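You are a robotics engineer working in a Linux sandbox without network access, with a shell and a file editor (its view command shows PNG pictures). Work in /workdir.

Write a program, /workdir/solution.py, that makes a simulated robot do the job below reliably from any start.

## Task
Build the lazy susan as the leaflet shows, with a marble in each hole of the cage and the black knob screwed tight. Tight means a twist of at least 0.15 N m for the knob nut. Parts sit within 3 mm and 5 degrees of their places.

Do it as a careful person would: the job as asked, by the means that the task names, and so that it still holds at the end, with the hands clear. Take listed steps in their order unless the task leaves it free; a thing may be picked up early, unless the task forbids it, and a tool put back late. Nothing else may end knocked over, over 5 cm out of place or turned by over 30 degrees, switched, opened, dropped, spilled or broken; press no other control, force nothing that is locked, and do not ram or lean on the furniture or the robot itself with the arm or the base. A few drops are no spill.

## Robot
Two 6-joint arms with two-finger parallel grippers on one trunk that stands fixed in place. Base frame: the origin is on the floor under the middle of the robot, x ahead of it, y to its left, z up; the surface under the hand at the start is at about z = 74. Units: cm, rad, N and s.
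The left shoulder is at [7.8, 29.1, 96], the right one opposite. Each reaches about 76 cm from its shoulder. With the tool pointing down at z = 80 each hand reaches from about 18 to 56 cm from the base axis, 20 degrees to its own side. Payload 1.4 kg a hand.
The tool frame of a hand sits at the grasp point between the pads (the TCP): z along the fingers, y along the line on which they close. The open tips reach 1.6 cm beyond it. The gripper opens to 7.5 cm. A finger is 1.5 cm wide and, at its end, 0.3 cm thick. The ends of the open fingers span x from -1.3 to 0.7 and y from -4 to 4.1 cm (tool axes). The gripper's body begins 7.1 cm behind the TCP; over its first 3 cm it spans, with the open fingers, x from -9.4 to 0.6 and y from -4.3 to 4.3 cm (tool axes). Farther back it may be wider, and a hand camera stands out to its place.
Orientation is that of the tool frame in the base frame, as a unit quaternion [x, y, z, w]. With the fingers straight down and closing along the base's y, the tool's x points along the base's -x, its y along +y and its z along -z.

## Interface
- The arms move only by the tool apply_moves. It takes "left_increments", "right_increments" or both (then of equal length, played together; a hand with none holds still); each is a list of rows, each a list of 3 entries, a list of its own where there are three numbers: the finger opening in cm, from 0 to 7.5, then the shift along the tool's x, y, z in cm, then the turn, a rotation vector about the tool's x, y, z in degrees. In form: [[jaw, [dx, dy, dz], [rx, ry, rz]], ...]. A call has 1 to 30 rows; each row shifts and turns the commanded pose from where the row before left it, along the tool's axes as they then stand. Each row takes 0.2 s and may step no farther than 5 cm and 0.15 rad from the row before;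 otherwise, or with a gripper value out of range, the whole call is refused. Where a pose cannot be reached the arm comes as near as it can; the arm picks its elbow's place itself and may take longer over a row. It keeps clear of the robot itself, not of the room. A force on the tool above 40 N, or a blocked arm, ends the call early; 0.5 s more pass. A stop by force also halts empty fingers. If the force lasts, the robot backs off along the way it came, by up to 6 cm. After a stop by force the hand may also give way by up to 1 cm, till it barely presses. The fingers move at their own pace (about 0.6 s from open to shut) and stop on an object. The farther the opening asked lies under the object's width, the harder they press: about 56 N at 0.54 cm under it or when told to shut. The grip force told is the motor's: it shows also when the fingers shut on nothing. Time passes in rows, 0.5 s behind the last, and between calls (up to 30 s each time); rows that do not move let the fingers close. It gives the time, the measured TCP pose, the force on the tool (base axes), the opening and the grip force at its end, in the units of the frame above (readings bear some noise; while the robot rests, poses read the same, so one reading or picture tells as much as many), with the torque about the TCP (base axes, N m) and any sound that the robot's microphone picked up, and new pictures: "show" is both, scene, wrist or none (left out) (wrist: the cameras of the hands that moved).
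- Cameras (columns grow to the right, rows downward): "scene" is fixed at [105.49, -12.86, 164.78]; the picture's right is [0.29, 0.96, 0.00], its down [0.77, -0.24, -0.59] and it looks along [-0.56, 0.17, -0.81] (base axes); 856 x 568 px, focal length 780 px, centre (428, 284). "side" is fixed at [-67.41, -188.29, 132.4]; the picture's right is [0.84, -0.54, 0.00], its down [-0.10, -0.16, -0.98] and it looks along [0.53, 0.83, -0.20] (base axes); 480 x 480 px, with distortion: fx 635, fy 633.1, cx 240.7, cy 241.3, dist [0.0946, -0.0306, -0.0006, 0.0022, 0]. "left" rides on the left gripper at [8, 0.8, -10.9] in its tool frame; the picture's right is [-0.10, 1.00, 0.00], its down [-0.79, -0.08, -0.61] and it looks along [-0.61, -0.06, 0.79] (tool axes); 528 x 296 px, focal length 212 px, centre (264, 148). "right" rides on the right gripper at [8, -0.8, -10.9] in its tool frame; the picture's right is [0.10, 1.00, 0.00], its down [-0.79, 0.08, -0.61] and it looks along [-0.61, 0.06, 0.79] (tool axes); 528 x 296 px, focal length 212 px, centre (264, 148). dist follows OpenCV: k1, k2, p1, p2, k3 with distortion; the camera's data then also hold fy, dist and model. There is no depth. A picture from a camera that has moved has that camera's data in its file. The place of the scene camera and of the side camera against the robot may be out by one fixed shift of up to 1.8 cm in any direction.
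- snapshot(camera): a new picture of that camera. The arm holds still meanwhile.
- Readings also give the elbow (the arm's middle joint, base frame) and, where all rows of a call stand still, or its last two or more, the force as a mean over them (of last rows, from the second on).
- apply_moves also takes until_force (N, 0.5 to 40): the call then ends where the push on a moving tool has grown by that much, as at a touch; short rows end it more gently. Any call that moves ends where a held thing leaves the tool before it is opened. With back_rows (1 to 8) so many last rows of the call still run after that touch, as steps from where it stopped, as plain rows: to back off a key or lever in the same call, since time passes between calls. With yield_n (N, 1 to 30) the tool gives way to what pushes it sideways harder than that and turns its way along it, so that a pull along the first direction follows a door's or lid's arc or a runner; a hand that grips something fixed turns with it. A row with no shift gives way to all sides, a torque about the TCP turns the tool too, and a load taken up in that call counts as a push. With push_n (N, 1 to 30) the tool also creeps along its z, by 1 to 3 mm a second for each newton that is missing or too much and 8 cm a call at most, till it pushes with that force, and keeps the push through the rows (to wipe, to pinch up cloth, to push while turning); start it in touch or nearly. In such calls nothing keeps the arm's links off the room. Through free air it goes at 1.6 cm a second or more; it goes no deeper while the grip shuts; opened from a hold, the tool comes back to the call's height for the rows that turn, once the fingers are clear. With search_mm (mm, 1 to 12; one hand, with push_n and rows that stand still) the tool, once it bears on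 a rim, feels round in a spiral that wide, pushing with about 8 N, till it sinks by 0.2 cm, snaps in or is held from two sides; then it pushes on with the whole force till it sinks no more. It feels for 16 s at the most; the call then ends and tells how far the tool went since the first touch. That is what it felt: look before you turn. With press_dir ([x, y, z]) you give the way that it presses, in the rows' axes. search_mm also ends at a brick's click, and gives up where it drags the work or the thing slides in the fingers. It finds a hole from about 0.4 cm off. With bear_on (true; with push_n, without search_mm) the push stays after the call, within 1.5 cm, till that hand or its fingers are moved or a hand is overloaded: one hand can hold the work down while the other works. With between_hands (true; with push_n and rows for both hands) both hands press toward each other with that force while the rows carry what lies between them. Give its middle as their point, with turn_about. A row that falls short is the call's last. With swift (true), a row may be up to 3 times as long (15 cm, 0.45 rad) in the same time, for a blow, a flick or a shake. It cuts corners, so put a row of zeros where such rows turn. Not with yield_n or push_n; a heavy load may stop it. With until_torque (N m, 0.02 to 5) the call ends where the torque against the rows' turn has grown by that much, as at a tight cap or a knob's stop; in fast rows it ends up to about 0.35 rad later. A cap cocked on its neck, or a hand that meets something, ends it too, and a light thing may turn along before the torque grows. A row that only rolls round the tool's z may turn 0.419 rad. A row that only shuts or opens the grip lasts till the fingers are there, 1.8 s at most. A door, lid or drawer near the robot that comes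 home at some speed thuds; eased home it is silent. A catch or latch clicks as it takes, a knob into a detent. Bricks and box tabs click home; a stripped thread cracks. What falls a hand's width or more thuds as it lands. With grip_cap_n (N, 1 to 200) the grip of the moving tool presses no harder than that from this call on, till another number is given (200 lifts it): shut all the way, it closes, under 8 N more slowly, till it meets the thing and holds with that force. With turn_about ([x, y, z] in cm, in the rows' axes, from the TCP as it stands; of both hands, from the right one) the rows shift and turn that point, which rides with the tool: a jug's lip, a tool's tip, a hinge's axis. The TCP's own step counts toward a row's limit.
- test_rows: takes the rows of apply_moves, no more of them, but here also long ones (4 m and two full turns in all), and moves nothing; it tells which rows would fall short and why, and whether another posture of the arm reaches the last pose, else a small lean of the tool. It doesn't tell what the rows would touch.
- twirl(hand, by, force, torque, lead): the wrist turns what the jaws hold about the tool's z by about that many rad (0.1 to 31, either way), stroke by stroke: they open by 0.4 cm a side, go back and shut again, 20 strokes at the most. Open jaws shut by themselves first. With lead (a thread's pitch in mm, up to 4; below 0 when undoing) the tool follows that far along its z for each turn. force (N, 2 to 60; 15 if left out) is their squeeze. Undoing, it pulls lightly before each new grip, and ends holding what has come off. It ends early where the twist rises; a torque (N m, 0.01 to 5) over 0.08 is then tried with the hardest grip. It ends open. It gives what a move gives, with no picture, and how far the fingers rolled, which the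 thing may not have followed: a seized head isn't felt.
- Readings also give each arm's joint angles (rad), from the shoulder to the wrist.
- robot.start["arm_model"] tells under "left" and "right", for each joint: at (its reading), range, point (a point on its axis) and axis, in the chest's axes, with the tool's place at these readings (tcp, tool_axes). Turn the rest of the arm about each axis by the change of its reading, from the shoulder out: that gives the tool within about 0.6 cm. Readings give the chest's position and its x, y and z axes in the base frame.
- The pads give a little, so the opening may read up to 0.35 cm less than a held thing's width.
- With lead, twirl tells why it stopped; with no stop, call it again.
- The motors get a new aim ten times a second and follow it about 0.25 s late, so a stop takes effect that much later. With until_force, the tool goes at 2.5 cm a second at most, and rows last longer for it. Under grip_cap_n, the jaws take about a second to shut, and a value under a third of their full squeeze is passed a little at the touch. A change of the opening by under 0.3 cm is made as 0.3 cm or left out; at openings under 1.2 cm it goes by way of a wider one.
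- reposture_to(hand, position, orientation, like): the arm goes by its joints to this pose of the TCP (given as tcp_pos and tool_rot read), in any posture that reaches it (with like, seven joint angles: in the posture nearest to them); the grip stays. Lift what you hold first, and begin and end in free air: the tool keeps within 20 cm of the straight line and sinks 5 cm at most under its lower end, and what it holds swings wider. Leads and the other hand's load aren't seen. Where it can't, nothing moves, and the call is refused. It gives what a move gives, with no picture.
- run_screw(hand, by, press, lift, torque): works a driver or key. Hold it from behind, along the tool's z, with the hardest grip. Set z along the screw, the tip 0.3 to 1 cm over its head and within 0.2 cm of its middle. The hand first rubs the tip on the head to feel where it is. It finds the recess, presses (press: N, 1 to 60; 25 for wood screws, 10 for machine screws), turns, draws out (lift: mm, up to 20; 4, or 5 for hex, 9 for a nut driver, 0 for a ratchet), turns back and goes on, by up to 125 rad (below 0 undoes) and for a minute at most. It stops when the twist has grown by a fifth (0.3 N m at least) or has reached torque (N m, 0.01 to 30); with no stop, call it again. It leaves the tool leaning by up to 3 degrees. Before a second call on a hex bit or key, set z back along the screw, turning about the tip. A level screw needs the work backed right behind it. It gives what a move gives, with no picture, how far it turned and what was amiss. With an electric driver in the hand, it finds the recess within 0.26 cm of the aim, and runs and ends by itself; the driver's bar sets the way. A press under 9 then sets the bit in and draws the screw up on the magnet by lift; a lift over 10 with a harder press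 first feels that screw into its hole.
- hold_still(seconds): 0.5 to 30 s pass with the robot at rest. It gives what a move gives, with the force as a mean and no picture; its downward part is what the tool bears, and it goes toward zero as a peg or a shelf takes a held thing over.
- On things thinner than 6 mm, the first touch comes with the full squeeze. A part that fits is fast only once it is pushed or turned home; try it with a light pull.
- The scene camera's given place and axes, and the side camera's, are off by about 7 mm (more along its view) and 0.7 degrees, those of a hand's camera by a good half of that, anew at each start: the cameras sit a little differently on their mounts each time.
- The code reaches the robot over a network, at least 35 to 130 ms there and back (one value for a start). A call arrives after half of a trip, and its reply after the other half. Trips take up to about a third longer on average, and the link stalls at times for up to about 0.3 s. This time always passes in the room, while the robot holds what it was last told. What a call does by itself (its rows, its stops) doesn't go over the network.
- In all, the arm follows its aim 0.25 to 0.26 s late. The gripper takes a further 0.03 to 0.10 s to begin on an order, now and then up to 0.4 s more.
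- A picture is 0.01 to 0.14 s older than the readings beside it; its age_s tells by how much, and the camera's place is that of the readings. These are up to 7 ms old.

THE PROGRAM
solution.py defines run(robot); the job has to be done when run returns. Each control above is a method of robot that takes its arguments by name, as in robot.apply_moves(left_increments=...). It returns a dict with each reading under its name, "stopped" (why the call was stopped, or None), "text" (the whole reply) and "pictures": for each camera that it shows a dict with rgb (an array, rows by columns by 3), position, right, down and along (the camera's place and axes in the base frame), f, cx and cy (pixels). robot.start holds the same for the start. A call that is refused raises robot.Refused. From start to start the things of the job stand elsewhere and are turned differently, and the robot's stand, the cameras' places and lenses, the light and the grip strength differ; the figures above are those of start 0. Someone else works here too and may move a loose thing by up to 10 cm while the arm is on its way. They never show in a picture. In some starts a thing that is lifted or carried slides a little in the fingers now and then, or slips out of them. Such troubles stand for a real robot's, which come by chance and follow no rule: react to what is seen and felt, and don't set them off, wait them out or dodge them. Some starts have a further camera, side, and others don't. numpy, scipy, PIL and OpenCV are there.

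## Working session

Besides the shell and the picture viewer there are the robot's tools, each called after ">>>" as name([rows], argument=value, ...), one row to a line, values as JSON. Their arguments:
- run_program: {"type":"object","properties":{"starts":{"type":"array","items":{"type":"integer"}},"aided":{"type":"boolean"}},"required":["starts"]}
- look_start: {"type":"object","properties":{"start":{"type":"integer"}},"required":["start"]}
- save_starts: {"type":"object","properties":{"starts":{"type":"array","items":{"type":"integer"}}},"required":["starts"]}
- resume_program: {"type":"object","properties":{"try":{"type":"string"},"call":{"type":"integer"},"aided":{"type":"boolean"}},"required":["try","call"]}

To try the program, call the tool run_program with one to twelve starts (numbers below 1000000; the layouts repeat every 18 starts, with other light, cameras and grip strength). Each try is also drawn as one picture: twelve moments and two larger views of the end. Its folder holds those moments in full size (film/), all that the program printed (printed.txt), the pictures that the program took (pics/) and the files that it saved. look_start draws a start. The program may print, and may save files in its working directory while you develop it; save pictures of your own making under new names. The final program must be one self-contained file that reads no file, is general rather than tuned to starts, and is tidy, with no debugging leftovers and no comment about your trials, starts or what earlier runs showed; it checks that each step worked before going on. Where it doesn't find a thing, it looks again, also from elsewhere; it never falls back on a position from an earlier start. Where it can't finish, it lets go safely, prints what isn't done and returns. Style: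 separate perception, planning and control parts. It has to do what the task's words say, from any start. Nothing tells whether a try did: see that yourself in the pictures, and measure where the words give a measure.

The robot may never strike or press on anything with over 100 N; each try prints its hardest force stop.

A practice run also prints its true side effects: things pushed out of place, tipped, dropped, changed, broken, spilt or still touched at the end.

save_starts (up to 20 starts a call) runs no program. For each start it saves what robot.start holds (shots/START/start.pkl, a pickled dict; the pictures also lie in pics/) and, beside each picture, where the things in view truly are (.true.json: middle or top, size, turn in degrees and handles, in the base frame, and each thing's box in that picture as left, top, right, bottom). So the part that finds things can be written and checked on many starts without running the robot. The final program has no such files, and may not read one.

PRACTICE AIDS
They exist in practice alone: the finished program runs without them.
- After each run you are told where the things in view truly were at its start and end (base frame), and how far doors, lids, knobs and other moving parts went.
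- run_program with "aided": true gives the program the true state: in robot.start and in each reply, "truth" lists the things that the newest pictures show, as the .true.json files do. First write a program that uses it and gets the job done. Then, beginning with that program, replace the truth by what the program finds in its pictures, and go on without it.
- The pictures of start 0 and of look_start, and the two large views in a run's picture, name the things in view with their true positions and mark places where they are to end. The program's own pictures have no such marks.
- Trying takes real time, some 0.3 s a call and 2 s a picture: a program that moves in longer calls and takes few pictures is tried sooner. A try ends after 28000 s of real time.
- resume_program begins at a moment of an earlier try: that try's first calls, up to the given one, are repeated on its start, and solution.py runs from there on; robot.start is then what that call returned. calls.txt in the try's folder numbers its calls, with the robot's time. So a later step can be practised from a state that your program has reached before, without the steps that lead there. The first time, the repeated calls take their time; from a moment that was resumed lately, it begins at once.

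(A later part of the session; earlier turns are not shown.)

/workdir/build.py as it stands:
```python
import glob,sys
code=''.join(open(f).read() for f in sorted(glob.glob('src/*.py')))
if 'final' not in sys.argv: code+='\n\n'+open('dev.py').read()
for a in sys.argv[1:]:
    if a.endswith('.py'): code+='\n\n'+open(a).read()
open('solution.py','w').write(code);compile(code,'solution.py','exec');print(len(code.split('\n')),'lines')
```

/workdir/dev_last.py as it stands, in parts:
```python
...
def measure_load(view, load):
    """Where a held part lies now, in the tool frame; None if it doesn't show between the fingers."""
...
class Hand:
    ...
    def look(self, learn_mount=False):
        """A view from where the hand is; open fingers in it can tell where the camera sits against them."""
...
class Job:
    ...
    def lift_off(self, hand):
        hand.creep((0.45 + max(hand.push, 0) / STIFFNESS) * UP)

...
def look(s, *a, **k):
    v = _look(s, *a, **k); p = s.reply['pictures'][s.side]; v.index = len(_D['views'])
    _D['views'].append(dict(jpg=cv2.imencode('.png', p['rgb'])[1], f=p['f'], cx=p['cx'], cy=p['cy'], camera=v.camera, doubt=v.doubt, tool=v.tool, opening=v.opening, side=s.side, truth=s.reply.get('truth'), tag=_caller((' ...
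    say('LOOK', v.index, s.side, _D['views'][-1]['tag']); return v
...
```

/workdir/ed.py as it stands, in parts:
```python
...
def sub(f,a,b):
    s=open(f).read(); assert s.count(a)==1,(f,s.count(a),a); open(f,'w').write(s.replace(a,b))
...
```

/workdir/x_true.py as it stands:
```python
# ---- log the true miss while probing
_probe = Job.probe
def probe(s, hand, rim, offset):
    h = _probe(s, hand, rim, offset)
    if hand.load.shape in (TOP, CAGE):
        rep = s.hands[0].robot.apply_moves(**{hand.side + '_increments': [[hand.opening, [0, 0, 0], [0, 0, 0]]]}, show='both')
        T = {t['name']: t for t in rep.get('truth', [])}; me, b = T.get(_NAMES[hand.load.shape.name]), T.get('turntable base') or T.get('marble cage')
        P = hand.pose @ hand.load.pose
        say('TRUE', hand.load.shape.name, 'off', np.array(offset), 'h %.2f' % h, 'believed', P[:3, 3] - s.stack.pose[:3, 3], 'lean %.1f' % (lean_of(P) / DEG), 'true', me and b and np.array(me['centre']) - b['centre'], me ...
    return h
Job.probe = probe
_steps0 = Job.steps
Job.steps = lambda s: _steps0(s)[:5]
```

```bash
cd /workdir && sed -n 1060,1480p solution.py
```

```text
class Hand:
    """Moves one arm to true poses, works its fingers and takes its pictures.

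    In `touched` it notes, by name, where each part last was between its fingers.
    """

    def __init__(self, robot, side, touched):
        self.robot, self.side, self.reply, self.touched = robot, side, robot.start, touched
        picture = robot.start["pictures"][side]
        axes = Rotation.from_matrix(np.array([picture["right"], picture["down"], picture["along"]]).T).as_matrix()
        self.given_mount = inverse(self.reading) @ make_pose(picture["position"], axes)
        self.model = ArmModel(robot.start, side, self.given_mount)
        self.mounts = []
        self.aim, self.opening = self.reading, min(self.read("grip_width"), 7.5)
        self.load = self.taken_at = self.stop = None

    def read(self, name):
        return self.reply[f"{self.side}_{name}"]

    @property
    def reading(self):
        return make_pose(self.read("tcp_pos"), Rotation.from_quat(self.read("tool_rot")).as_matrix())

    @property
    def joints(self):
        return np.array(self.read("joint angles"))[JOINTS]

    @property
    def pose(self):
        return self.model.true_tool(self.joints, self.reading)

    @property
    def push(self):
        """How hard the tool presses down."""
        return self.reply.get(f"{self.side}_mean force", self.read("ft_force"))[2]

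    def send(self, aims=(), still=1, step=3.0, **options):
        """Commands these poses, then some still rows; returns why the arm stopped early, if it did."""
        rows = []
        for aim in aims:
            change = difference(aim, self.aim)
            count = int(max(np.linalg.norm(change[:3]) / step, np.linalg.norm(change[3:]) / 0.145)) + 1
            for _ in range(count):
                shift, turn = (change / count).reshape(2, 3)
                axes = self.aim[:3, :3]
                rows.append([self.opening, (shift @ axes).tolist(), (turn @ axes / DEG).tolist()])
                self.aim = moved(self.aim, shift, turn)
        rows += [[self.opening, [0, 0, 0], [0, 0, 0]]] * still
        for first in range(0, len(rows), 30):
            self.reply = self.robot.apply_moves(**{f"{self.side}_increments": rows[first:first + 30]}, **options)
            self.stop = self.reply["stopped"] or (OUT_OF_REACH if OUT_OF_REACH in self.reply["text"] else None)
            if self.stop:
                self.aim = self.reading
                break
        if self.load:
            shape = self.load.shape
            self.touched[shape.name] = self.pose[:3, 3]
            if self.read("grip_width") < 0.6 * shape.grip.width:
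                self.load = None
                raise Mishap(f"the {shape.name} slipped out of the fingers")
        return self.stop

    def follow(self, poses, **options):
        """Goes through true poses, keeping the lead that the command has over the arm."""
        aims, joints = [], self.joints
        for pose in poses:
            reading, joints = self.model.as_read(pose, joints)
            if joints is None:
                raise Mishap(f"a pose is out of the {self.side} arm's reach")
            aims.append(moved(self.aim, *difference(reading, self.reading).reshape(2, 3)))
        return self.send(aims, **options)

    def move(self, goal, **options):
        if self.follow(glide(self.pose, goal), **options) and not self.is_near(goal):
            raise Mishap(f"the {self.side} arm stopped: {self.stop}")

    def travel(self, goal, height=CRUISE_Z):
        """Goes to a pose, or as near as the arm reaches, over everything that is lower than the height."""
        goal = in_reach(self.model, goal)
        for _ in range(2):
            poses = route(self.model, self.pose, goal, self.read("grip_width"), self.load, height)
            if not self.follow(poses, step=3.2) or self.is_near(goal):
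                return
            if self.stop != OUT_OF_REACH:
                break
        raise Mishap(f"the {self.side} arm stopped: {self.stop}")

    def is_near(self, goal):
        """Whether the arm, at the edge of its reach, has got near enough to a pose."""
        return self.stop == OUT_OF_REACH and np.linalg.norm(difference(goal, self.pose)[:3]) < 3

    @property
    def foot(self):
        """The pose that fine moves steer, in the tool frame: that of the held part, or else the tool's own."""
        return self.load.pose if self.load else np.eye(4)

    def miss(self, goal):
        return difference(goal @ self.foot, self.pose @ self.foot)

    def swing(self, shift):
        return self.model.swing(self.joints, (self.reading @ self.foot)[:3, 3], shift)

    def nudge(self, shift, turn=(0, 0, 0), step=1.0):
        return self.send([moved(self.aim @ self.foot, shift, turn) @ inverse(self.foot)], step=step)

    def creep(self, shift):
        """Shifts by the big joints alone: they follow finely, whereas those of the wrist stick and slip."""
        return self.nudge(shift, self.swing(shift), step=0.5)

    def settle(self, goal, tolerance=0.1):
        """Works off what the soft joints leave between the tool and a goal close by."""
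        for _ in range(7):
            shift, turn = self.miss(goal).reshape(2, 3)
            if np.linalg.norm(shift) < tolerance and not askew(turn) or self.push > TOUCH_N:
                break
            if askew(turn - self.swing(shift)):
                self.nudge(0.9 * shift, 0.8 * turn)
            else:
                self.creep(0.9 * shift)

    def advance(self, goal, direction=-UP, step=0.5, force=TOUCH_N, finely=False):
        """Steps along a line to the goal, or till the tool presses with this force; returns the way left."""
        for _ in range(40):
            shift, turn = self.miss(goal).reshape(2, 3)
            left = shift @ direction
            if left < 0.05 or self.push > force or self.stop not in (None, OUT_OF_REACH):
                break
            across, along = 0.6 * (shift - left * direction), min(step, left + 0.03) * direction
            if finely:
                self.creep(across + along)
            else:
                self.nudge(across + along, self.swing(across) + 0.6 * turn * askew(turn), step=0.4)
        return left

    def ease(self):
        """Takes the push off the tool without lifting it."""
        for _ in range(5):
            if self.push < 5:
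                break
            self.nudge(min((self.push - 2) / (1.3 * STIFFNESS), 0.5) * UP)

    def open(self, opening):
        self.load = None
        if opening != self.opening:
            self.opening = opening
            self.send(still=3)

    def shut(self, force):
        """Closes the fingers; returns how wide they stay."""
        self.opening = 0.0
        self.send(still=3, grip_cap_n=force)
        return self.read("grip_width")

    def look(self, learn_mount=False):
        """A view from where the hand is; open fingers in it can tell where the camera sits against them."""
        self.send(show="wrist")
        if not self.load and np.linalg.norm(difference(self.aim, self.reading)[3:]) > 2 * DEG:
            self.aim = self.reading
        picture, opening = self.reply["pictures"][self.side], self.read("grip_width")
        mount = measure_mount(picture, opening, self.given_mount) if learn_mount else None
        if mount is not None:
            self.mounts.append(difference(mount, self.given_mount))
            self.model.mount = moved(self.given_mount, *np.median(self.mounts, 0).reshape(2, 3))
        camera, slope = self.model.correct(self.joints, self.reading)
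        doubt = slope @ self.model.covariance @ slope.T + spread(0.1, 0.1, 0.2 * DEG, 0.2 * DEG)
        return View(picture, camera, doubt, self.pose, opening)

    def look_from(self, poses):
        """Views from each of these poses; None stands for one that is out of reach."""
        views = []
        for pose in poses:
            if pose is not None:
                self.travel(pose)
                views.append(self.look())
        return views

    def carried(self):
        """What the fingers hold, in the base frame."""
        return [self.load._replace(pose=self.pose @ self.load.pose)] if self.load else []


# ---------------------------------------------------------------- the job

# How high over the table each part's foot meets the post that it fits closely.
ENTRIES = {BUSH: BOLT_TIP, CAGE: 7.5, TOP: 7.5, WASHER: BOLT_TIP, KNOB: BOLT_TIP}
# Offsets from a post's axis to try in turn; each list follows a fresh measurement.
PROBES = [[radius * rotation(2 * np.pi * k / count * UP)[0] for radius, count in rings for k in range(count)]
          for rings in ([(0, 2), (0.18, 5)], [(0, 1), (0.15, 4), (0.32, 9)], [(0, 1), (0.22, 6), (0.45, 12)])]
THREAD_START, THREAD_PITCH = 9.15, 0.125
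STROKE_FROM, STROKE_TO = 36 * DEG, -72 * DEG
# In N m: about what the wrist's friction reads as, and how far beyond that the knob is turned.
FREE_TWIST, TIGHT_TWIST = 0.08, 0.35
ATTEMPTS = 5
# How far from where it left the fingers a part is looked for on its side.
ROLL = 24.0


class Unfinished(Exception):
    """The job can't be carried on."""


class Job:
    """Knows what lies where and what is built so far, and takes the leaflet's steps in turn."""

    def __init__(self, robot):
        self.touched = {}
        self.hands = [Hand(robot, side, self.touched) for side in ("right", "left")]
        self.loose, self.parts, self.filled, self.failed_yaws = [], [], [], []
        self.stack = self.site = self.watched = None
        self.busy, self.knob_on = self.hands[0], False
        self.centre = np.mean([hand.model.foot for hand in self.hands], 0) * [1, 1, 0] + [34, 0, TABLE_Z]
        self.landmarks = 0

    def steps(self):
        return [("setting the base within reach", self.place_base),
                ("the bush on the bolt", lambda: self.add(BUSH)),
                ("the cage on the bush", lambda: self.add(CAGE)),
                ("a marble in each hole", self.fill_cage),
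                ("the top on the marbles", lambda: self.add(TOP)),
                ("the washer on the bolt", lambda: self.add(WASHER)),
                ("the knob screwed tight", self.fasten_knob)]

    # Hands

    def other(self, hand):
        return self.hands[hand is self.hands[0]]

    def nearest(self, thing):
        return min(self.hands, key=lambda hand: apart(hand.model.foot, thing.pose[:3, 3]))

    def rest(self, hand):
        goal = rest_pose(hand.model, self.stack.pose[:3, 3] if self.stack else self.centre)
        if np.linalg.norm(difference(goal, hand.pose)[:3]) > 4:
            hand.travel(goal)

    def work_with(self, hand):
        self.rest(self.other(hand))
        return hand

    def let_go(self):
        """Puts back what a hand still holds and draws the hands up."""
        for hand in self.hands:
            try:
                if hand.load:
                    self.put_back(hand)
            except Mishap as further:
                print(f"Also: {further}.")
            if hand.opening == 0:
                hand.open(6.5)
            rise = CRUISE_Z - lowest(hand.pose, hand.opening)
            if rise > 1:
                hand.nudge(2 * UP)
                hand.nudge((rise - 2) * UP, step=3.0)

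    def withdraw(self):
        self.let_go()
        for hand in self.hands:
            try:
                self.rest(hand)
            except Mishap as mishap:
                print(f"Also: {mishap}.")

    def put_back(self, hand):
        thing, grasp = hand.load, hand.taken_at
        hand.travel(raised(grasp, 2.5))
        hand.advance(raised(grasp, -0.3))
        self.release(hand)
        self.loose.append(at_rest(thing._replace(pose=grasp @ thing.pose), 0.5))

    # Finding things

    def is_loose(self, thing):
        """Whether a sighting is of something within reach and over the table that isn't seated in the stack."""
        place = thing.pose[:3, 3]
        if apart(self.nearest(thing).model.foot, place) > FARTHEST:
            return False
        if not self.stack:
            return True
        on_base = apart(place, self.stack.pose[:3, 3]) < BASE.radius
        seats = [apply(self.stack.pose, [*hole, 0]) for hole in [(0, 0)] + self.filled * (thing.shape is MARBLE)]
        return place[2] > TABLE_Z + (1.3 if on_base else -0.5) and min(apart(place, seat) for seat in seats) > 1.8

    def note(self, thing):
        twins = [other for other in self.loose if other.shape is thing.shape
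                 and apart(other.pose[:3, 3], thing.pose[:3, 3]) < 1.6 * thing.shape.radius]
        if all(thing.support > twin.support for twin in twins):
            self.forget(twins)
            self.loose.append(at_rest(thing, 0.5))

    def forget(self, things):
        self.loose = [thing for thing in self.loose if not any(thing is other for other in things)]

    def deck(self):
        """The middle of the stack's uppermost flat face."""
        height = SEATS[TOP] + TOP.solids[0].high if TOP in self.parts else 2.4 if CAGE in self.parts else 2.0
        return apply(self.stack.pose, height * UP)

    def survey(self, hand, poses, shapes):
        """Looks over the table and over the stack's deck for things of these shapes."""
        self.work_with(hand).open(7.5)
        for pose in poses:
            hand.travel(pose)
            view, blockers = hand.look(), [self.stack] if self.stack else []
            for shape in shapes:
                ahead = view.eye + 18 * hand.model.outward(view.eye)
                place, reach = (self.touched[shape.name], ROLL) if isinstance(shape, Toppled) else (ahead, 42)
                found = scan(view, shape, np.r_[place[:2], TABLE_Z + 0.5], reach, blockers=blockers)
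                if self.stack and shape.radius < 3:
                    found += scan(view, shape, self.deck(), 9)
                for thing in filter(self.is_loose, found):
                    self.note(thing)

    def candidates(self, part):
        """Yields the places where such a part may stand or lie, the likeliest first, and looks round for more."""
        shapes, hands = stances(part) if part.name in self.touched else [part], (self.busy, self.other(self.busy))
        searches = [(hand, survey_poses(hand.model, views)) for views in SURVEY_ROUNDS for hand in hands]
        for search in [None, *searches]:
            if search:
                self.survey(*search, shapes)
            least = 0.0 if search is searches[-1] else 0.7
            while likely := [thing for thing in self.loose if thing.shape in shapes and thing.support > least]:
                best = max(likely, key=lambda thing: thing.support)
                self.forget([best])
                yield best

    def obstacles(self):
        sure = [thing for thing in self.loose if thing.support > 0.7 and not isinstance(thing.shape, Toppled)]
        return sure + ([self.stack] if self.stack else [])

    def see_stack(self, hand, view, stack, reach=12.0, added=()):
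        """The stack as a view shows it, standing on the table about where it was; None if it doesn't show."""
        shape = assembly([*self.parts, *added], self.filled)
        guess = Thing(shape, on_table(stack.pose), spread(0.3, 0.05, 0.2 * DEG, 10 * DEG))
        return find_again(view, guess, reach, hand.carried() + self.other(hand).carried(),
                          lambda found: abs(found.pose[2, 3] - TABLE_Z) < 1.2)

    def search_stack(self, hand):
        for looker in (hand, self.other(hand)):
            self.rest(looker)
        for looker in (self.other(hand), hand):
            found = self.see_stack(looker, looker.look(), self.stack, 24.0)
            if found:
                self.stack = found
                return
        raise Mishap("the stack isn't to be seen")

    def is_astray(self):
        place = self.stack.pose[:3, 3]
        return apart(place, self.site) > 3 or any(apart(place, hand.model.foot) > FARTHEST_WORK for hand in self.hands)

    def go_over_stack(self, hand, pose_over, anywhere=False):
        """Brings a hand to its pose over the stack, which has to be on its site; returns the view from there."""
        for _ in range(5):
            if self.is_astray() and not anywhere:
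                self.restore_stack(self.other(hand))
                self.work_with(hand)
            hand.travel(pose_over(), CRUISE_Z - 1)
            view, before = hand.look(), self.stack
            found = self.see_stack(hand, view, before)
            if not found:
                self.search_stack(hand)
                continue
            self.stack = found
            if apart(found.pose[:3, 3], before.pose[:3, 3]) < 2:
                return view
        raise Mishap("the stack isn't where it was seen")

    def restore_stack(self, hand):
        """Carries a stack that has been moved back to its site, by the end of its bolt."""
        def grasp():
            pose = plan_grasp(hand.model, self.stack)
            if pose is None:
                raise Mishap("the stack is out of reach")
            return pose

        self.work_with(hand).open(BASE.grip.opening)
        self.stack = self.stack._replace(shape=assembly(self.parts, self.filled))
        self.go_over_stack(hand, lambda: backed(grasp(), 7), anywhere=True)
        self.grasp(hand, at_rest(self.stack), grasp())
        hand.move(raised(hand.pose, 2), step=0.4)
        self.set_on_site(hand, 1.0)

    def set_on_site(self, hand, clearance):
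        """Carries the base, with what is on it, this high over the table to the site and sets it down."""
        goal = moved(hand.taken_at, (self.site - (hand.taken_at @ hand.load.pose)[:3, 3]) * [1, 1, 0])
        hand.travel(raised(goal, 2), TABLE_Z + clearance)
        if hand.advance(raised(goal, -1.5), step=0.5, force=4) > 3:
            raise Mishap("the base came down on something")
        pose = upright(self.site, heading((hand.pose @ hand.load.pose)[:3, 0]))
        self.stack = Thing(assembly(self.parts, self.filled), pose, spread(1, 0.05, DEG, 5 * DEG))
        self.release(hand)

    def calibrate(self, hand, base):
        """Learns an arm's errors from views of the base; returns the base as that arm then sees it."""
        self.work_with(hand).open(7.5)
        seen, self.landmarks = 0, self.landmarks + 1
        for viewing in CALIBRATION_VIEWS:
            pose = viewpoint(hand.model, apply(base.pose, 2 * UP), *viewing)
            if pose is None:
                continue
            hand.travel(pose)
            view = hand.look(learn_mount=True)
            found = find_again(view, base._replace(covariance=spread(0.7 if seen else 2, 0.05, 0.1 * DEG, DEG)))
            if not found:
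                continue
            self.landmarks += seen > 1 and apart(found.pose[:3, 3], base.pose[:3, 3]) > 2.5
            in_camera = inverse(view.camera) @ found.pose
            hand.model.learn(Sighting(hand.joints, hand.reading, in_camera, found.covariance, self.landmarks))
            place = apply(hand.pose @ hand.model.mount, in_camera[:3, 3])
            base, seen = at_rest(found._replace(pose=on_table(make_pose(place)))), seen + 1
        if seen < 4:
            raise Mishap("the base didn't show in enough views")
        return base

    # Picking up and putting down

    def inspect(self, thing):
        """Looks at a candidate from near by; returns the hand, the thing and its grasp, or None if it isn't there."""
        for _ in range(3):
```

```bash
cd /workdir && sed -n 1480,1910p solution.py
```

```text
        for _ in range(3):
            hand = self.nearest(thing)
            grasp = plan_grasp(hand.model, thing, self.obstacles())
            if grasp is None:
                return None
            self.work_with(hand).open(thing.shape.grip.opening)
            hand.travel(backed(grasp, 9.5))
            view, before = hand.look(), thing
            thing = find_again(view, before, wanted=self.is_loose)
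            if not thing:
                return None
            self.forget([other for other in self.loose if apart(other.pose[:3, 3], thing.pose[:3, 3]) < 1.5])
            thing = at_rest(thing)
            if apart(thing.pose[:3, 3], before.pose[:3, 3]) < 2.5:
                grasp = plan_grasp(hand.model, thing, self.obstacles(), view, self.failed_yaws)
                return None if grasp is None else (hand, thing, grasp)
        return None

    def grasp(self, hand, thing, grasp, blockers=()):
        """Closes the fingers on a thing that has just been seen from near by."""
        grip, name, toppled = thing.shape.grip, thing.shape.name, isinstance(thing.shape, Toppled)
        if abs(yaw_of(grasp) - yaw_of(hand.pose)) > 10 * DEG:
            hand.move(backed(grasp, 7))
        hand.move(backed(grasp, 3.3), step=1.5)
        seen = recognise(hand.look(), thing, blockers)
        if not (seen or toppled):
            self.loose.append(thing)
            raise Mishap(f"the {name} is no longer where it was")
        thing = (seen or thing) if toppled else at_rest(seen)
        grasp, self.touched[name] = gripping(thing, grasp[:3, :3]), thing.pose[:3, 3]
        hand.settle(backed(grasp, 2.8), 0.25)
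        if hand.advance(grasp, grasp[:3, 2], 0.8) > (1.4 if toppled else 0.4):
            self.failed_yaws.append(yaw_of(grasp))
            self.loose.append(thing)
            raise Mishap(f"the fingers met something beside the {name}")
        hand.ease()
        if abs(hand.shut(grip.force) - grip.width) > 0.35:
            self.loose.append(thing)
            raise Mishap(f"the fingers didn't close on the {name}")
        held = inverse(hand.pose) @ thing.pose
        held[1, 3] -= apply(held, grip.height * UP)[1]
        hand.load, hand.taken_at, self.failed_yaws, self.busy = thing._replace(pose=held), hand.pose, [], hand

    def fetch(self, part, prepare=None):
        """Finds such a part and lifts it upright; returns the hand that holds it."""
        for thing in islice(self.candidates(part), 25):
            fell_here = part.name in self.touched and apart(thing.pose[:3, 3], self.touched[part.name]) < ROLL
            if thing.shape is not part or fell_here and part in TOPPLED:
                thing = self.examine(part, thing)
            if thing and thing.shape is not part:
                self.stand_up(thing)
            elif thing:
                if prepare:
                    prepare(thing)
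                if found := self.inspect(thing):
                    return self.pick_up(*found)
        raise Unfinished(f"no {part.name} is to be found within reach")

    def pick_up(self, hand, thing, grasp):
        self.grasp(hand, thing, grasp)
        hand.move(raised(hand.pose, 2.5), step=0.6)
        return hand

    def examine(self, part, thing):
        """Looks from several sides at a part that may have toppled; returns it as it lies, or None."""
        hand, place = self.work_with(self.nearest(thing)), thing.pose[:3, 3]
        hand.open(7.5)
        views = hand.look_from(viewpoint(hand.model, place + UP, swing, 0, 0, 0, 26) for swing in (-55, 0, 55))
        self.forget([other for other in self.loose if other.shape in stances(part)
                     and apart(other.pose[:3, 3], place) < 3])
        found = find_stance(views, part, place)
        return found if found and self.is_loose(found) else None

    def stand_up(self, thing):
        """Picks a toppled part up, turns it toward upright and leaves it on the stack's deck."""
        hand, part = self.nearest(thing), thing.shape.part
        grasp = plan_slanted_grasp(hand.model, thing, self.obstacles(), self.failed_yaws)
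        if grasp is None:
            return
        self.work_with(hand).open(thing.shape.grip.opening)
        hand.travel(backed(grasp, 7))
        self.pick_up(hand, thing, grasp)
        pose = plan_set_down(hand.model, hand.load, self.deck(), self.obstacles())
        if pose is None:
            raise Mishap(f"there is no room to stand the {part.name} up")
        hand.travel(self.overlook(hand))
        hand.travel(raised(pose, 2.5), CRUISE_Z + 1)
        hand.settle(raised(pose, 2), 0.3)
        hand.advance(raised(pose, -1.5), step=0.3, force=7)
        place = apply(hand.pose @ hand.load.pose, thing.shape.grip.height * UP)
        self.release(hand)
        self.loose.append(Thing(part, upright(np.r_[place[:2], self.deck()[2]]), thing.covariance, 1.0))

    def release(self, hand, opening=None):
        hand.ease()
        hand.open(opening or hand.load.shape.grip.opening)
        hand.move(raised(hand.pose, 2.5), step=1.0)

    def check_load(self, hand, view):
        load = measure_load(view, hand.load)
        if not load and hand.load.shape is not MARBLE:
            raise Mishap(f"the {hand.load.shape.name} doesn't sit right in the fingers")
        hand.load = load or hand.load

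    # The steps

    def repeat(self, attempt, count=ATTEMPTS):
        """Makes attempts till one tells that its step is done."""
        for _ in range(count):
            try:
                if attempt():
                    return
            except Mishap as mishap:
                print(f"Trying again: {mishap}.")
                self.let_go()
        raise Unfinished(f"{count} attempts weren't enough")

    def place_base(self):
        for hand in self.hands:
            hand.open(7.5)
            self.rest(hand)
        self.repeat(self.move_base)
        self.repeat(self.learn_site)
        for hand in self.hands[::-1]:
            self.survey(hand, survey_poses(hand.model, SURVEY_ROUNDS[0]), list(SEATS))

    def move_base(self):
        """Carries the base by its bolt to where both hands can work over it."""
        base = next(self.candidates(BASE), None)
        if not base:
            raise Unfinished("no base is to be found within reach")
        hand = self.nearest(base)
        if not hand.model.sightings:
            base = self.calibrate(hand, base)
        views = hand.look_from(viewpoint(hand.model, self.centre + offset, 0, 12, 0, 0, 35) for offset in SITE_VIEWS)
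        self.site = choose_site(views, base, [each.model.foot for each in self.hands])
        self.loose = [base]
        self.set_on_site(self.fetch(BASE), 6.0)
        return True

    def learn_site(self):
        """Calibrates both arms on the base where it now stands, and ties their frames together there."""
        first, second = self.busy, self.other(self.busy)
        by_first = self.stack = self.calibrate(first, self.stack._replace(shape=BASE))
        self.stack = self.calibrate(second, by_first)
        again = self.see_stack(first, self.work_with(first).look(), by_first)
        if not again or apart(again.pose[:3, 3], by_first.pose[:3, 3]) > 1.5:
            raise Mishap("the base didn't stay where it was")
        second.model.origin += (by_first.pose - self.stack.pose)[:3, 3]
        self.stack = by_first
        return True

    def over_bolt(self, hand, load, height):
        """The tool pose that holds a part over the bolt with its foot at this height over the table."""
        yaw = hand.model.bearing(self.stack.pose[:3, 3]) + (STROKE_FROM if load.shape is KNOB else 0)
        return carrying(load, self.stack.pose @ make_pose(height * UP), yaw)

    def preview(self, thing):
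        """Measures the stack with an empty hand from where a wide part will hide it, and from the other hand."""
        hand = self.nearest(thing)
        grasp = plan_grasp(hand.model, thing)
        if grasp is not None:
            load = thing._replace(pose=inverse(grasp) @ thing.pose)
            self.work_with(hand).open(7.5)
            self.go_over_stack(hand, lambda: self.over_bolt(hand, load, BOLT_TIP + 1.8))
            self.watched = self.see_stack(self.other(hand), self.other(hand).look(), self.stack)

    def line_up(self, hand):
        """Holds the part over the bolt, with both freshly measured."""
        def hover():
            return self.over_bolt(hand, hand.load, BOLT_TIP + 1.8)

        if hand.load.shape.radius < 2:
            view = self.go_over_stack(hand, hover)
        else:
            hand.travel(hover(), CRUISE_Z - 1)
            watcher, before = self.other(hand), self.watched or self.stack
            self.watched = self.see_stack(watcher, watcher.look(), before, 18.0) or before
            shift = (self.watched.pose - before.pose)[:3, 3] * [1, 1, 0]
            if np.linalg.norm(shift) > 0.25:
                self.stack = self.stack._replace(pose=moved(self.stack.pose, shift))
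                if self.is_astray():
                    raise Mishap("the stack has been moved")
                hand.move(hover())
            view = hand.look()
        if hand.load.shape is KNOB:
            # From higher up, the top's dark rim lies right behind the knob's outline.
            hand.settle(self.over_bolt(hand, hand.load, BOLT_TIP + 0.8), 0.2)
            view = hand.look()
        self.check_load(hand, view)

    def foot_height(self, hand):
        return (hand.pose @ hand.load.pose)[2, 3] - self.stack.pose[2, 3]

    def probe(self, hand, rim, offset):
        """Lowers the held part at the end of its post, this far off the axis; returns where its foot stops."""
        def at(height):
            return moved(self.over_bolt(hand, hand.load, rim + height), offset)

        hand.settle(at(0.4), 0.07)
        hand.advance(at(-0.35), step=0.2, force=9, finely=True)
        hand.advance(at(-0.9), step=0.25, force=9)
        return self.foot_height(hand)

    def lift_off(self, hand):
        hand.creep((0.45 + max(hand.push, 0) / STIFFNESS) * UP)

    def thread(self, hand):
        """Gets the held part's hole onto its post, probing round about if it comes down on the post's end."""
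        part = hand.load.shape
        for offsets in PROBES:
            rim, depth = ENTRIES[part], 0.6
            self.line_up(hand)
            hand.settle(self.over_bolt(hand, hand.load, BOLT_TIP + 1.2), 0.2)
            hand.advance(self.over_bolt(hand, hand.load, rim + 0.5))
            if part is KNOB:
                # The knob sinks too little for the camera's height to tell, so the bolt's end is felt first.
                rim, depth = self.probe(hand, rim, 0.7 * hand.pose[:3, 1] * [1, 1, 0]), 0.25
                self.lift_off(hand)
            for offset in offsets:
                height = self.probe(hand, rim, offset)
                if height < rim - depth:
                    return
                if height > rim + 0.7:
                    break
                self.lift_off(hand)
            hand.move(raised(hand.pose, BOLT_TIP + 1.5 - self.foot_height(hand)), step=0.6)
        raise Mishap(f"the {part.name} didn't go onto its post")

    def press_home(self, hand):
        """Slides the part down its post and lets go; where it catches, it is lifted, set straight and shifted."""
        part = hand.load.shape
        for offset, firmest in zip(PROBES[0][1:], range(24, 36, 2)):
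            goal = raised(hand.pose, SEATS[part] - 0.3 - self.foot_height(hand))
            if hand.advance(raised(goal, 0.8), force=firmest if part is CAGE else 20) < 0.3:
                hand.advance(goal, step=0.3, force=firmest + 4 if part is CAGE else TOUCH_N)
                break
            self.lift_off(hand)
            hand.load = measure_load(hand.look(), hand.load) or hand.load
            hand.settle(moved(self.over_bolt(hand, hand.load, self.foot_height(hand)), 0.6 * offset), 0.07)
        self.stack = self.stack._replace(pose=on_table(hand.pose @ hand.load.pose))
        self.release(hand)

    def post(self, part):
        """What of the stack stands up through a part."""
        return self.stack._replace(shape=assembly([BUSH] if part in (CAGE, TOP) else []))

    def on_post(self, view, part):
        """The part as it shows on the stack's axis, seated or higher up; None if it isn't there."""
        doubt = spread(0.1, 0.35, (3 if part.radius > 2 else 0.5) * DEG, 10 * DEG)
        guesses = [Thing(part, self.stack.pose @ make_pose(height * UP), doubt)
                   for height in np.arange(SEATS[part], BOLT_TIP + 0.5, 1.0)]
        found = [thing for thing in (recognise(view, guess, [self.post(part)]) for guess in guesses) if thing]
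        return max(found, key=lambda thing: thing.support, default=None)

    def overlook(self, hand):
        """A pose from which a hand sees the whole stack."""
        pose = viewpoint(hand.model, apply(self.stack.pose, 4 * UP), 0, 8, 0, 0, 25)
        if pose is None:
            raise Mishap(f"the stack is out of the {hand.side} hand's reach")
        return pose

    def look_on_post(self, part):
        """Looks from one side and then from the other; returns the hand that sees the part there, and the part."""
        for hand in (self.busy, self.other(self.busy)):
            self.work_with(hand).open(part.grip.opening)
            hand.travel(self.overlook(hand))
            view = hand.look()
            seen = self.on_post(view, part)
            if not seen and (stack := self.see_stack(hand, view, self.stack, added=[part])):
                self.stack = self.stack._replace(pose=stack.pose)
                seen = self.on_post(view, part)
            if seen:
                return hand, seen
        return None, None

    def add(self, part):
        """Sets a part on the stack and sees that it sits in its place."""
        threaded = False

        def attempt():
            nonlocal threaded
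            hand, seen = self.look_on_post(part) if threaded else (None, None)
            if seen and seen.pose[2, 3] - TABLE_Z < SEATS[part] + 0.35 + 2 * np.sqrt(seen.covariance[2, 2]):
                self.parts.append(part)
                self.stack = Thing(assembly(self.parts, self.filled), on_table(seen.pose), self.stack.covariance)
                return True
            if seen:
                self.grasp(hand, at_rest(seen), plan_grasp(hand.model, seen), [self.post(part)])
            else:
                hand = self.fetch(part, self.preview if part.radius > 2 else None)
                threaded = True
                self.thread(hand)
            self.press_home(hand)
            return False

        self.repeat(attempt, ATTEMPTS + 1)

    def fill_cage(self):
        self.repeat(self.add_marble, len(HOLES) + 2 * ATTEMPTS)

    def count_marbles(self, hand):
        hand.open(7.5)
        view = self.go_over_stack(hand, lambda: self.overlook(hand))
        self.filled = filled_holes(view, self.stack, self.filled)
        self.stack = self.stack._replace(shape=assembly(self.parts, self.filled))

    def add_marble(self):
        """Counts the marbles in the cage, and adds one if a hole is empty."""
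        self.count_marbles(self.work_with(self.busy))
        if len(self.filled) == len(HOLES):
            return True
        hand = self.fetch(MARBLE)
        hole = max((hole for hole in HOLES if hole not in self.filled),
                   key=lambda hole: apart(apply(self.stack.pose, [*hole, 0]), hand.model.foot))

        def marble_at(hole, height):
            return Thing(MARBLE, self.stack.pose @ make_pose([*hole, height]), None)

        def drop_pose():
            neighbours = [marble_at(other, SEATS[MARBLE]) for other in self.filled]
            pose = plan_grasp(hand.model, marble_at(hole, SEATS[CAGE] + 0.71), [self.stack, *neighbours])
            if pose is None:
                raise Mishap("a hole of the cage is out of reach")
            return pose

        counted = self.stack
        self.check_load(hand, self.go_over_stack(hand, lambda: raised(drop_pose(), 8.5)))
        if abs(difference(self.stack.pose, counted.pose)[5]) > 15 * DEG:
            raise Mishap("the cage has turned since its marbles were counted")
        pose = drop_pose()
        miss = marble_at(hole, 0).pose[:3, 3] - apply(pose @ hand.load.pose, [0, 0, MARBLE.height / 2])
        pose = moved(pose, miss * [1, 1, 0])
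        hand.move(raised(pose, 2.5), step=1.5)
        hand.settle(raised(pose, 2.2), 0.2)
        hand.advance(pose, step=0.8)
        hand.settle(pose, 0.15)
        if np.linalg.norm(hand.miss(pose)[:2]) > 0.6:
            raise Mishap("the marble didn't get over its hole")
        self.release(hand, 3.2)
        self.filled.append(hole)
        return False

    def fasten_knob(self):
        self.repeat(self.screw_knob)
        self.parts.append(KNOB)

    def screw_knob(self):
        """Sets the knob on the bolt unless it stands there, and turns it stroke by stroke till it is tight."""
        hand, knob = self.busy, None
        if self.knob_on:
            knob = self.on_post(self.go_over_stack(self.work_with(hand), lambda: self.overlook(hand)), KNOB)
        if knob:
            height = knob.pose[2, 3] - self.stack.pose[2, 3]
            hand.open(6.5)
            hand.travel(raised(self.knob_grip(hand, height, STROKE_TO), 4))
            hand.move(self.knob_grip(hand, height, STROKE_TO), step=1.0)
        else:
            hand, height = self.fetch(KNOB), THREAD_START
            self.thread(hand)
            hand.ease()
            self.knob_on = True
        twists = [FREE_TWIST] * 3
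        for _ in range(36):
            if not hand.load:
                self.regrip_knob(hand, height)
            tight = self.stroke(hand, twists)
            hand.open(6.5)
            height = max(height + THREAD_PITCH * (STROKE_TO - STROKE_FROM) / (2 * np.pi), SEATS[KNOB])
            if tight:
                hand.move(raised(hand.pose, 4), step=1.0)
                knob = self.on_post(self.go_over_stack(hand, lambda: self.overlook(hand)), KNOB)
                return knob is not None and knob.pose[2, 3] - self.stack.pose[2, 3] < SEATS[KNOB] + 0.5
        raise Mishap("the knob doesn't get tight")

    def knob_grip(self, hand, height, swing):
        knob = Thing(KNOB, levelled(self.stack.pose @ make_pose(height * UP)), None)
        return gripping(knob, tool_axes(hand.model.bearing(knob.pose[:3, 3]) + swing, 0))

    def regrip_knob(self, hand, height):
        """Turns the open hand back, a little too far so that the joints' play is taken up, and grips again."""
        hand.move(self.knob_grip(hand, height, STROKE_FROM + 20 * DEG))
        hand.move(self.knob_grip(hand, height, STROKE_FROM + 10 * DEG))
        knob = Thing(KNOB, self.stack.pose @ make_pose(height * UP), None)
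        stack = recognise(hand.look(), at_rest(self.stack), [knob])
        if not stack:
            raise Mishap("the stack isn't where it was")
        self.stack = stack
        grasp = self.knob_grip(hand, height, STROKE_FROM)
        hand.move(grasp)
        hand.settle(grasp, 0.2)
        if abs(hand.shut(KNOB.grip.force) - KNOB.grip.width) > 0.35:
            raise Mishap("the fingers didn't close on the knob")

    def stroke(self, hand, twists):
        """Turns the gripped knob clockwise as far as a stroke goes; returns whether it got tight."""
        start, axis = hand.pose, make_pose(apply(self.stack.pose, BOLT_TIP * UP))
        if hand.load:
            axis, hand.load = make_pose((start @ hand.load.pose)[:3, 3]), None

        def turned(angle):
            return axis @ upright(THREAD_PITCH * angle / (2 * np.pi) * UP, angle) @ inverse(axis) @ start

        for part in np.split(np.arange(1, 19) / 18 * (STROKE_TO - STROKE_FROM), 3):
            stop = hand.follow([turned(angle) for angle in part], still=2, until_torque=0.3)
            twists.append(hand.read("torque")[2])
            free = np.median(twists)
            if stop or twists[-1] > free + 0.6 * TIGHT_TWIST:
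                for _ in range(8):
                    if hand.read("torque")[2] > free + TIGHT_TWIST:
                        break
                    hand.follow([turned(yaw_of(hand.pose) - yaw_of(start) - 2 * DEG)], still=2)
                if hand.read("torque")[2] > free + 0.7 * TIGHT_TWIST:
                    return True
        return False


def run(robot):
    job = Job(robot)
    steps = job.steps()
    try:
        while steps:
            steps[0][1]()
            steps.pop(0)
        print("The lazy susan is built.")
    except (Unfinished, Mishap, robot.Refused) as reason:
        print(f"Stopped: {reason}. Not done: {', '.join(name for name, _ in steps)}.")
    job.withdraw()
```

```bash
cd /workdir && cat ed.py && python - <<'EOF'
from ed import *
sub(G, '''                if height > rim + 0.7:
                    break
                self.lift_off(hand)
''', '''                if height > rim + 0.7:
                    break
                self.lift_off(hand)
                if part.radius > 2:
                    self.review_load(hand)
''')
sub(G, '''            self.lift_off(hand)
            hand.load = measure_load(hand.look(), hand.load) or hand.load
''', '''            self.lift_off(hand)
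            self.review_load(hand)
''')
sub(G, '''        hand.load = load or hand.load

''', '''        hand.load = load or hand.load

    def review_load(self, hand):
        """Measures anew how a part lies in the fingers, since it may have slid in them."""
        hand.load = measure_load(hand.look(), hand.load) or hand.load

''')
EOF
diff -r src src_031; python build.py x_true.py
```

```text
A,B,C,D,E,F,G=['src/'+n for n in ('a_geometry.py','b_parts.py','c_arm.py','d_perception.py','e_planning.py','f_control.py','g_job.py')]
def sub(f,a,b):
    s=open(f).read(); assert s.count(a)==1,(f,s.count(a),a); open(f,'w').write(s.replace(a,b))
def between(f,a,b,new):
    s=open(f).read(); assert s.count(a)==1,(f,s.count(a),a); i=s.index(a); j=s.index(b,i+1) if b else len(s); open(f,'w').write(s[:i]+new+s[j:])
diff -r src/g_job.py src_031/g_job.py
342,345d341
<     def review_load(self, hand):
<         """Measures anew how a part lies in the fingers, since it may have slid in them."""
<         hand.load = measure_load(hand.look(), hand.load) or hand.load
< 
468,469d463
<                 if part.radius > 2:
<                     self.review_load(hand)
482c476
<             self.review_load(hand)
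---
>             hand.load = measure_load(hand.look(), hand.load) or hand.load
2013 lines
```

>>> run_program(starts=[4028,4031], aided=true)

```text
start 4028: the program ran to its end; ended at 827 s after 509 calls; force stops 0; side effects: none; picture: runs/035_start4028/film.png
truly, at the start (base frame, cm): turntable base middle [54.3, -11.7, 78.8], turned -1.0 degrees; bush middle [65.5, -47.0, 77.3], turned -90.0 degrees; marble cage middle [62.0, -35.0, 75.6], turned -90.0 degrees; marble middle [39.4, -28.2, 75.1], turned -153.0 degrees; marble middle [48.7, -28.9, 76.2], turned 113.0 degrees; marble middle [32.5, -38.9, 75.1], turned -158.0 degrees; marble middle [39.6, -33.0, 75.1], turned 42.0 degrees; marble middle [48.2, -34.0, 76.2], turned -144.0 degrees; marble middle [32.4, -43.8, 75.1], turned -68.0 degrees; turntable top middle [52.5, 13.8, 76.2], turned -87.0 degrees; thick washer middle [58.0, -47.0, 75.0], turned -90.0 degrees; knob nut middle [47.4, -44.9, 76.6], turned -88.0 degrees; yellow t-shirt middle [51.7, -68.7, 76.3], its own corners (two of the hem, then the upper outer ends) [[53.7, -77.5, 74.2], [59.6, -70.5, 75.5], [60.5, -63.1, 75.1], [41.6, -72.1, 74.1]], the middle of its top edge [55.0, -57.9, 75.4], 24% lying open; turntable tray middle [52.5, 13.8, 74.7], turned -87.0 degrees; marble tray middle [56.5, -38.5, 75.0], turned -90.0 degrees
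truly, at the end (base frame, cm): turntable base middle [28.5, -2.6, 78.8], turned -1.0 degrees; bush middle [28.6, -2.5, 78.7], turned -29.0 degrees; marble cage middle [28.6, -2.5, 77.0], turned -35.0 degrees; marble middle [23.0, -5.1, 77.1], turned 173.0 degrees; marble middle [34.3, 0.1, 77.1], turned -128.0 degrees; marble middle [23.6, 1.0, 77.1], turned -82.0 degrees; marble middle [29.1, 3.6, 77.1], turned 170.0 degrees; marble middle [33.8, -6.1, 77.1], turned -85.0 degrees; marble middle [28.2, -8.7, 77.1], turned -18.0 degrees; turntable top middle [28.6, -2.5, 79.8], turned -123.0 degrees; thick washer middle [58.0, -47.0, 75.0], turned -90.0 degrees; knob nut middle [47.4, -44.9, 76.6], turned -88.0 degrees; marble tray middle [56.5, -38.5, 75.0], turned -90.0 degrees; turntable tray middle [52.5, 13.8, 74.7], turned -87.0 degrees
Trying again: the base slipped out of the fingers.
Trying again: the cage slipped out of the fingers.
The lazy susan is built.

start 4031: the program ran to its end; ended at 773 s after 472 calls; force stops 0; side effects: none; picture: runs/035_start4031/film.png
truly, at the start (base frame, cm): turntable base middle [49.8, -3.1, 78.8], turned 39.0 degrees; bush middle [65.5, -42.0, 77.3], turned -90.0 degrees; marble cage middle [62.0, -30.0, 75.6], turned -90.0 degrees; marble middle [50.5, -25.0, 75.9], turned 180.0 degrees; marble middle [50.5, -29.8, 75.9], turned 180.0 degrees; marble middle [50.3, -37.9, 75.7], turned -91.0 degrees; marble middle [45.7, -25.0, 75.9], turned 180.0 degrees; marble middle [45.7, -29.8, 75.9], turned 180.0 degrees; marble middle [45.9, -41.4, 75.7], turned -11.0 degrees; turntable top middle [54.6, 27.4, 76.2], turned -81.0 degrees; thick washer middle [58.0, -42.0, 75.0], turned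 -90.0 degrees; knob nut middle [39.8, -36.9, 76.0], turned 120.0 degrees; yellow t-shirt middle [51.7, -63.7, 76.3], its own corners (two of the hem, then the upper outer ends) [[53.7, -72.5, 74.2], [59.6, -65.5, 75.5], [60.5, -58.1, 75.1], [41.6, -67.1, 74.1]], the middle of its top edge [55.0, -52.9, 75.4], 24% lying open; marble tray middle [56.5, -33.5, 75.0], turned -90.0 degrees; turntable tray middle [54.6, 27.4, 74.7], turned -81.0 degrees
truly, at the end (base frame, cm): turntable base middle [32.4, 1.0, 78.8], turned 40.0 degrees; bush middle [32.5, 1.0, 78.7], turned -22.0 degrees; marble cage middle [32.5, 1.1, 77.0], turned -37.0 degrees; marble middle [27.6, 4.8, 77.1], turned -157.0 degrees; marble middle [37.5, -2.6, 77.1], turned -148.0 degrees; marble middle [26.8, -1.2, 77.1], turned -64.0 degrees; marble middle [38.3, 3.6, 77.1], turned -167.0 degrees; marble middle [33.4, 7.3, 77.1], turned -116.0 degrees; marble middle [31.7, -5.2, 77.1], turned 83.0 degrees; turntable top middle [32.5, 1.1, 79.8], turned -129.0 degrees; thick washer middle [58.0, -42.0, 75.0], turned -90.0 degrees; knob nut middle [39.8, -36.9, 76.0], turned 120.0 degrees; turntable tray middle [54.6, 27.4, 74.7], turned -81.0 degrees; marble tray middle [56.5, -33.5, 75.0], turned -90.0 degrees; yellow t-shirt middle [51.7, -63.7, 76.3], its own corners (two of the hem, then the upper outer ends) [[53.7, -72.5, 74.2], [59.6, -65.5, 75.5], [60.5, -58.1, 75.1], [41.6, -67.1, 74.1]], the middle of its top edge [55.0, -52.9, 75.4], 24% lying open
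The lazy susan is built.
```

```bash
cd /workdir && grep -h 'TRUE\|measure_load top\|measure_load cage' runs/035_start4028/say.txt | cut -c1-200; echo; grep -h 'TRUE\|measure_load top\|measure_load cage' runs/035_start4031/say.txt | cut -c1-200
```

```text
 441.0 c255 FIT 71 measure_load cage [30.13 -3.33 85.69] sup 0.97 sd [0. 0. 0.] err [ 1.83 -0.12  0.09] tilt 1/0.2 moved [-0.01  0.01  0.03] [ 0.   -0.44 -0.11] 0.1s
 462.0 c275 TRUE cage off [0. 0. 0.] h 6.68 believed [-0.02  0.06  6.68] lean 0.7 true [0.  0.2 2.9] 1 stackerr [ 1.77 -0.03 -4.78]
 465.4 c278 FIT 72 measure_load cage [30.37 -2.8  80.97] sup 0.92 sd [0. 0. 0.] err [ 1.78 -0.07  0.17] tilt 2/1.6 moved [ 0.07 -0.02 -0.05] [ 0.14  2.46 -0.46] 0.1s
 788.2 c477 FIT 104 measure_load top [30.64 -3.07 85.61] sup 0.95 sd [0.   0.   0.01] err [1.75 0.   0.1 ] tilt 1/1.0 moved [-0.01  0.   -0.  ] [-0.35 -0.32  0.05] 0.1s
 806.4 c494 TRUE top off [0. 0. 0.] h 6.56 believed [ 0.04 -0.01  6.56] lean 1.3 true [0.1 0.1 3.5] 1 stackerr [ 1.75  0.07 -4.66]

 348.1 c191 FIT 54 measure_load cage [29.79  1.31 86.01] sup 0.78 sd [0.   0.   0.01] err [-2.51  0.4   0.21] tilt 0/0.6 moved [-0.09  0.    0.02] [-0.15 -0.61  0.2 ] 0.1s
 375.5 c216 TRUE cage off [0. 0. 0.] h 6.63 believed [0.03 0.03 6.63] lean 0.7 true [0.1 0.1 2.9] 1 stackerr [-2.53  0.56 -4.69]
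 381.6 c221 FIT 55 measure_load cage [29.87  1.63 80.76] sup 0.81 sd [0.   0.   0.01] err [-2.63  0.54  0.06] tilt 1/0.8 moved [ 0.04  0.   -0.02] [0.37 2.29 0.22] 0.1s
 394.9 c233 FIT 56 measure_load cage [29.88  1.62 80.76] sup 0.85 sd [0.   0.   0.01] err [-2.64  0.51  0.06] tilt 1/1.6 moved [ 0.01 -0.   -0.01] [0.03 0.55 0.02] 0.1s
 399.9 c237 FIT 57 measure_load cage [29.98  1.59 80.85] sup 0.83 sd [0.   0.   0.01] err [-2.55  0.46  0.05] tilt 2/2.4 moved [ 0. -0.  0.] [-0.    0.09  0.05] 0.1s
 733.0 c439 FIT 89 measure_load top [29.92  1.55 86.26] sup 0.94 sd [0.   0.   0.01] err [-2.96  0.66 -0.06] tilt 1/0.9 moved [-0.02 -0.01 -0.07] [0.02 0.07 0.01] 0.1s
 754.0 c458 TRUE top off [0. 0. 0.] h 6.49 believed [ 0.04 -0.04  6.49] lean 1.5 true [0.1 0.1 3.5] 2 stackerr [-2.78  0.8  -4.6 ]
```

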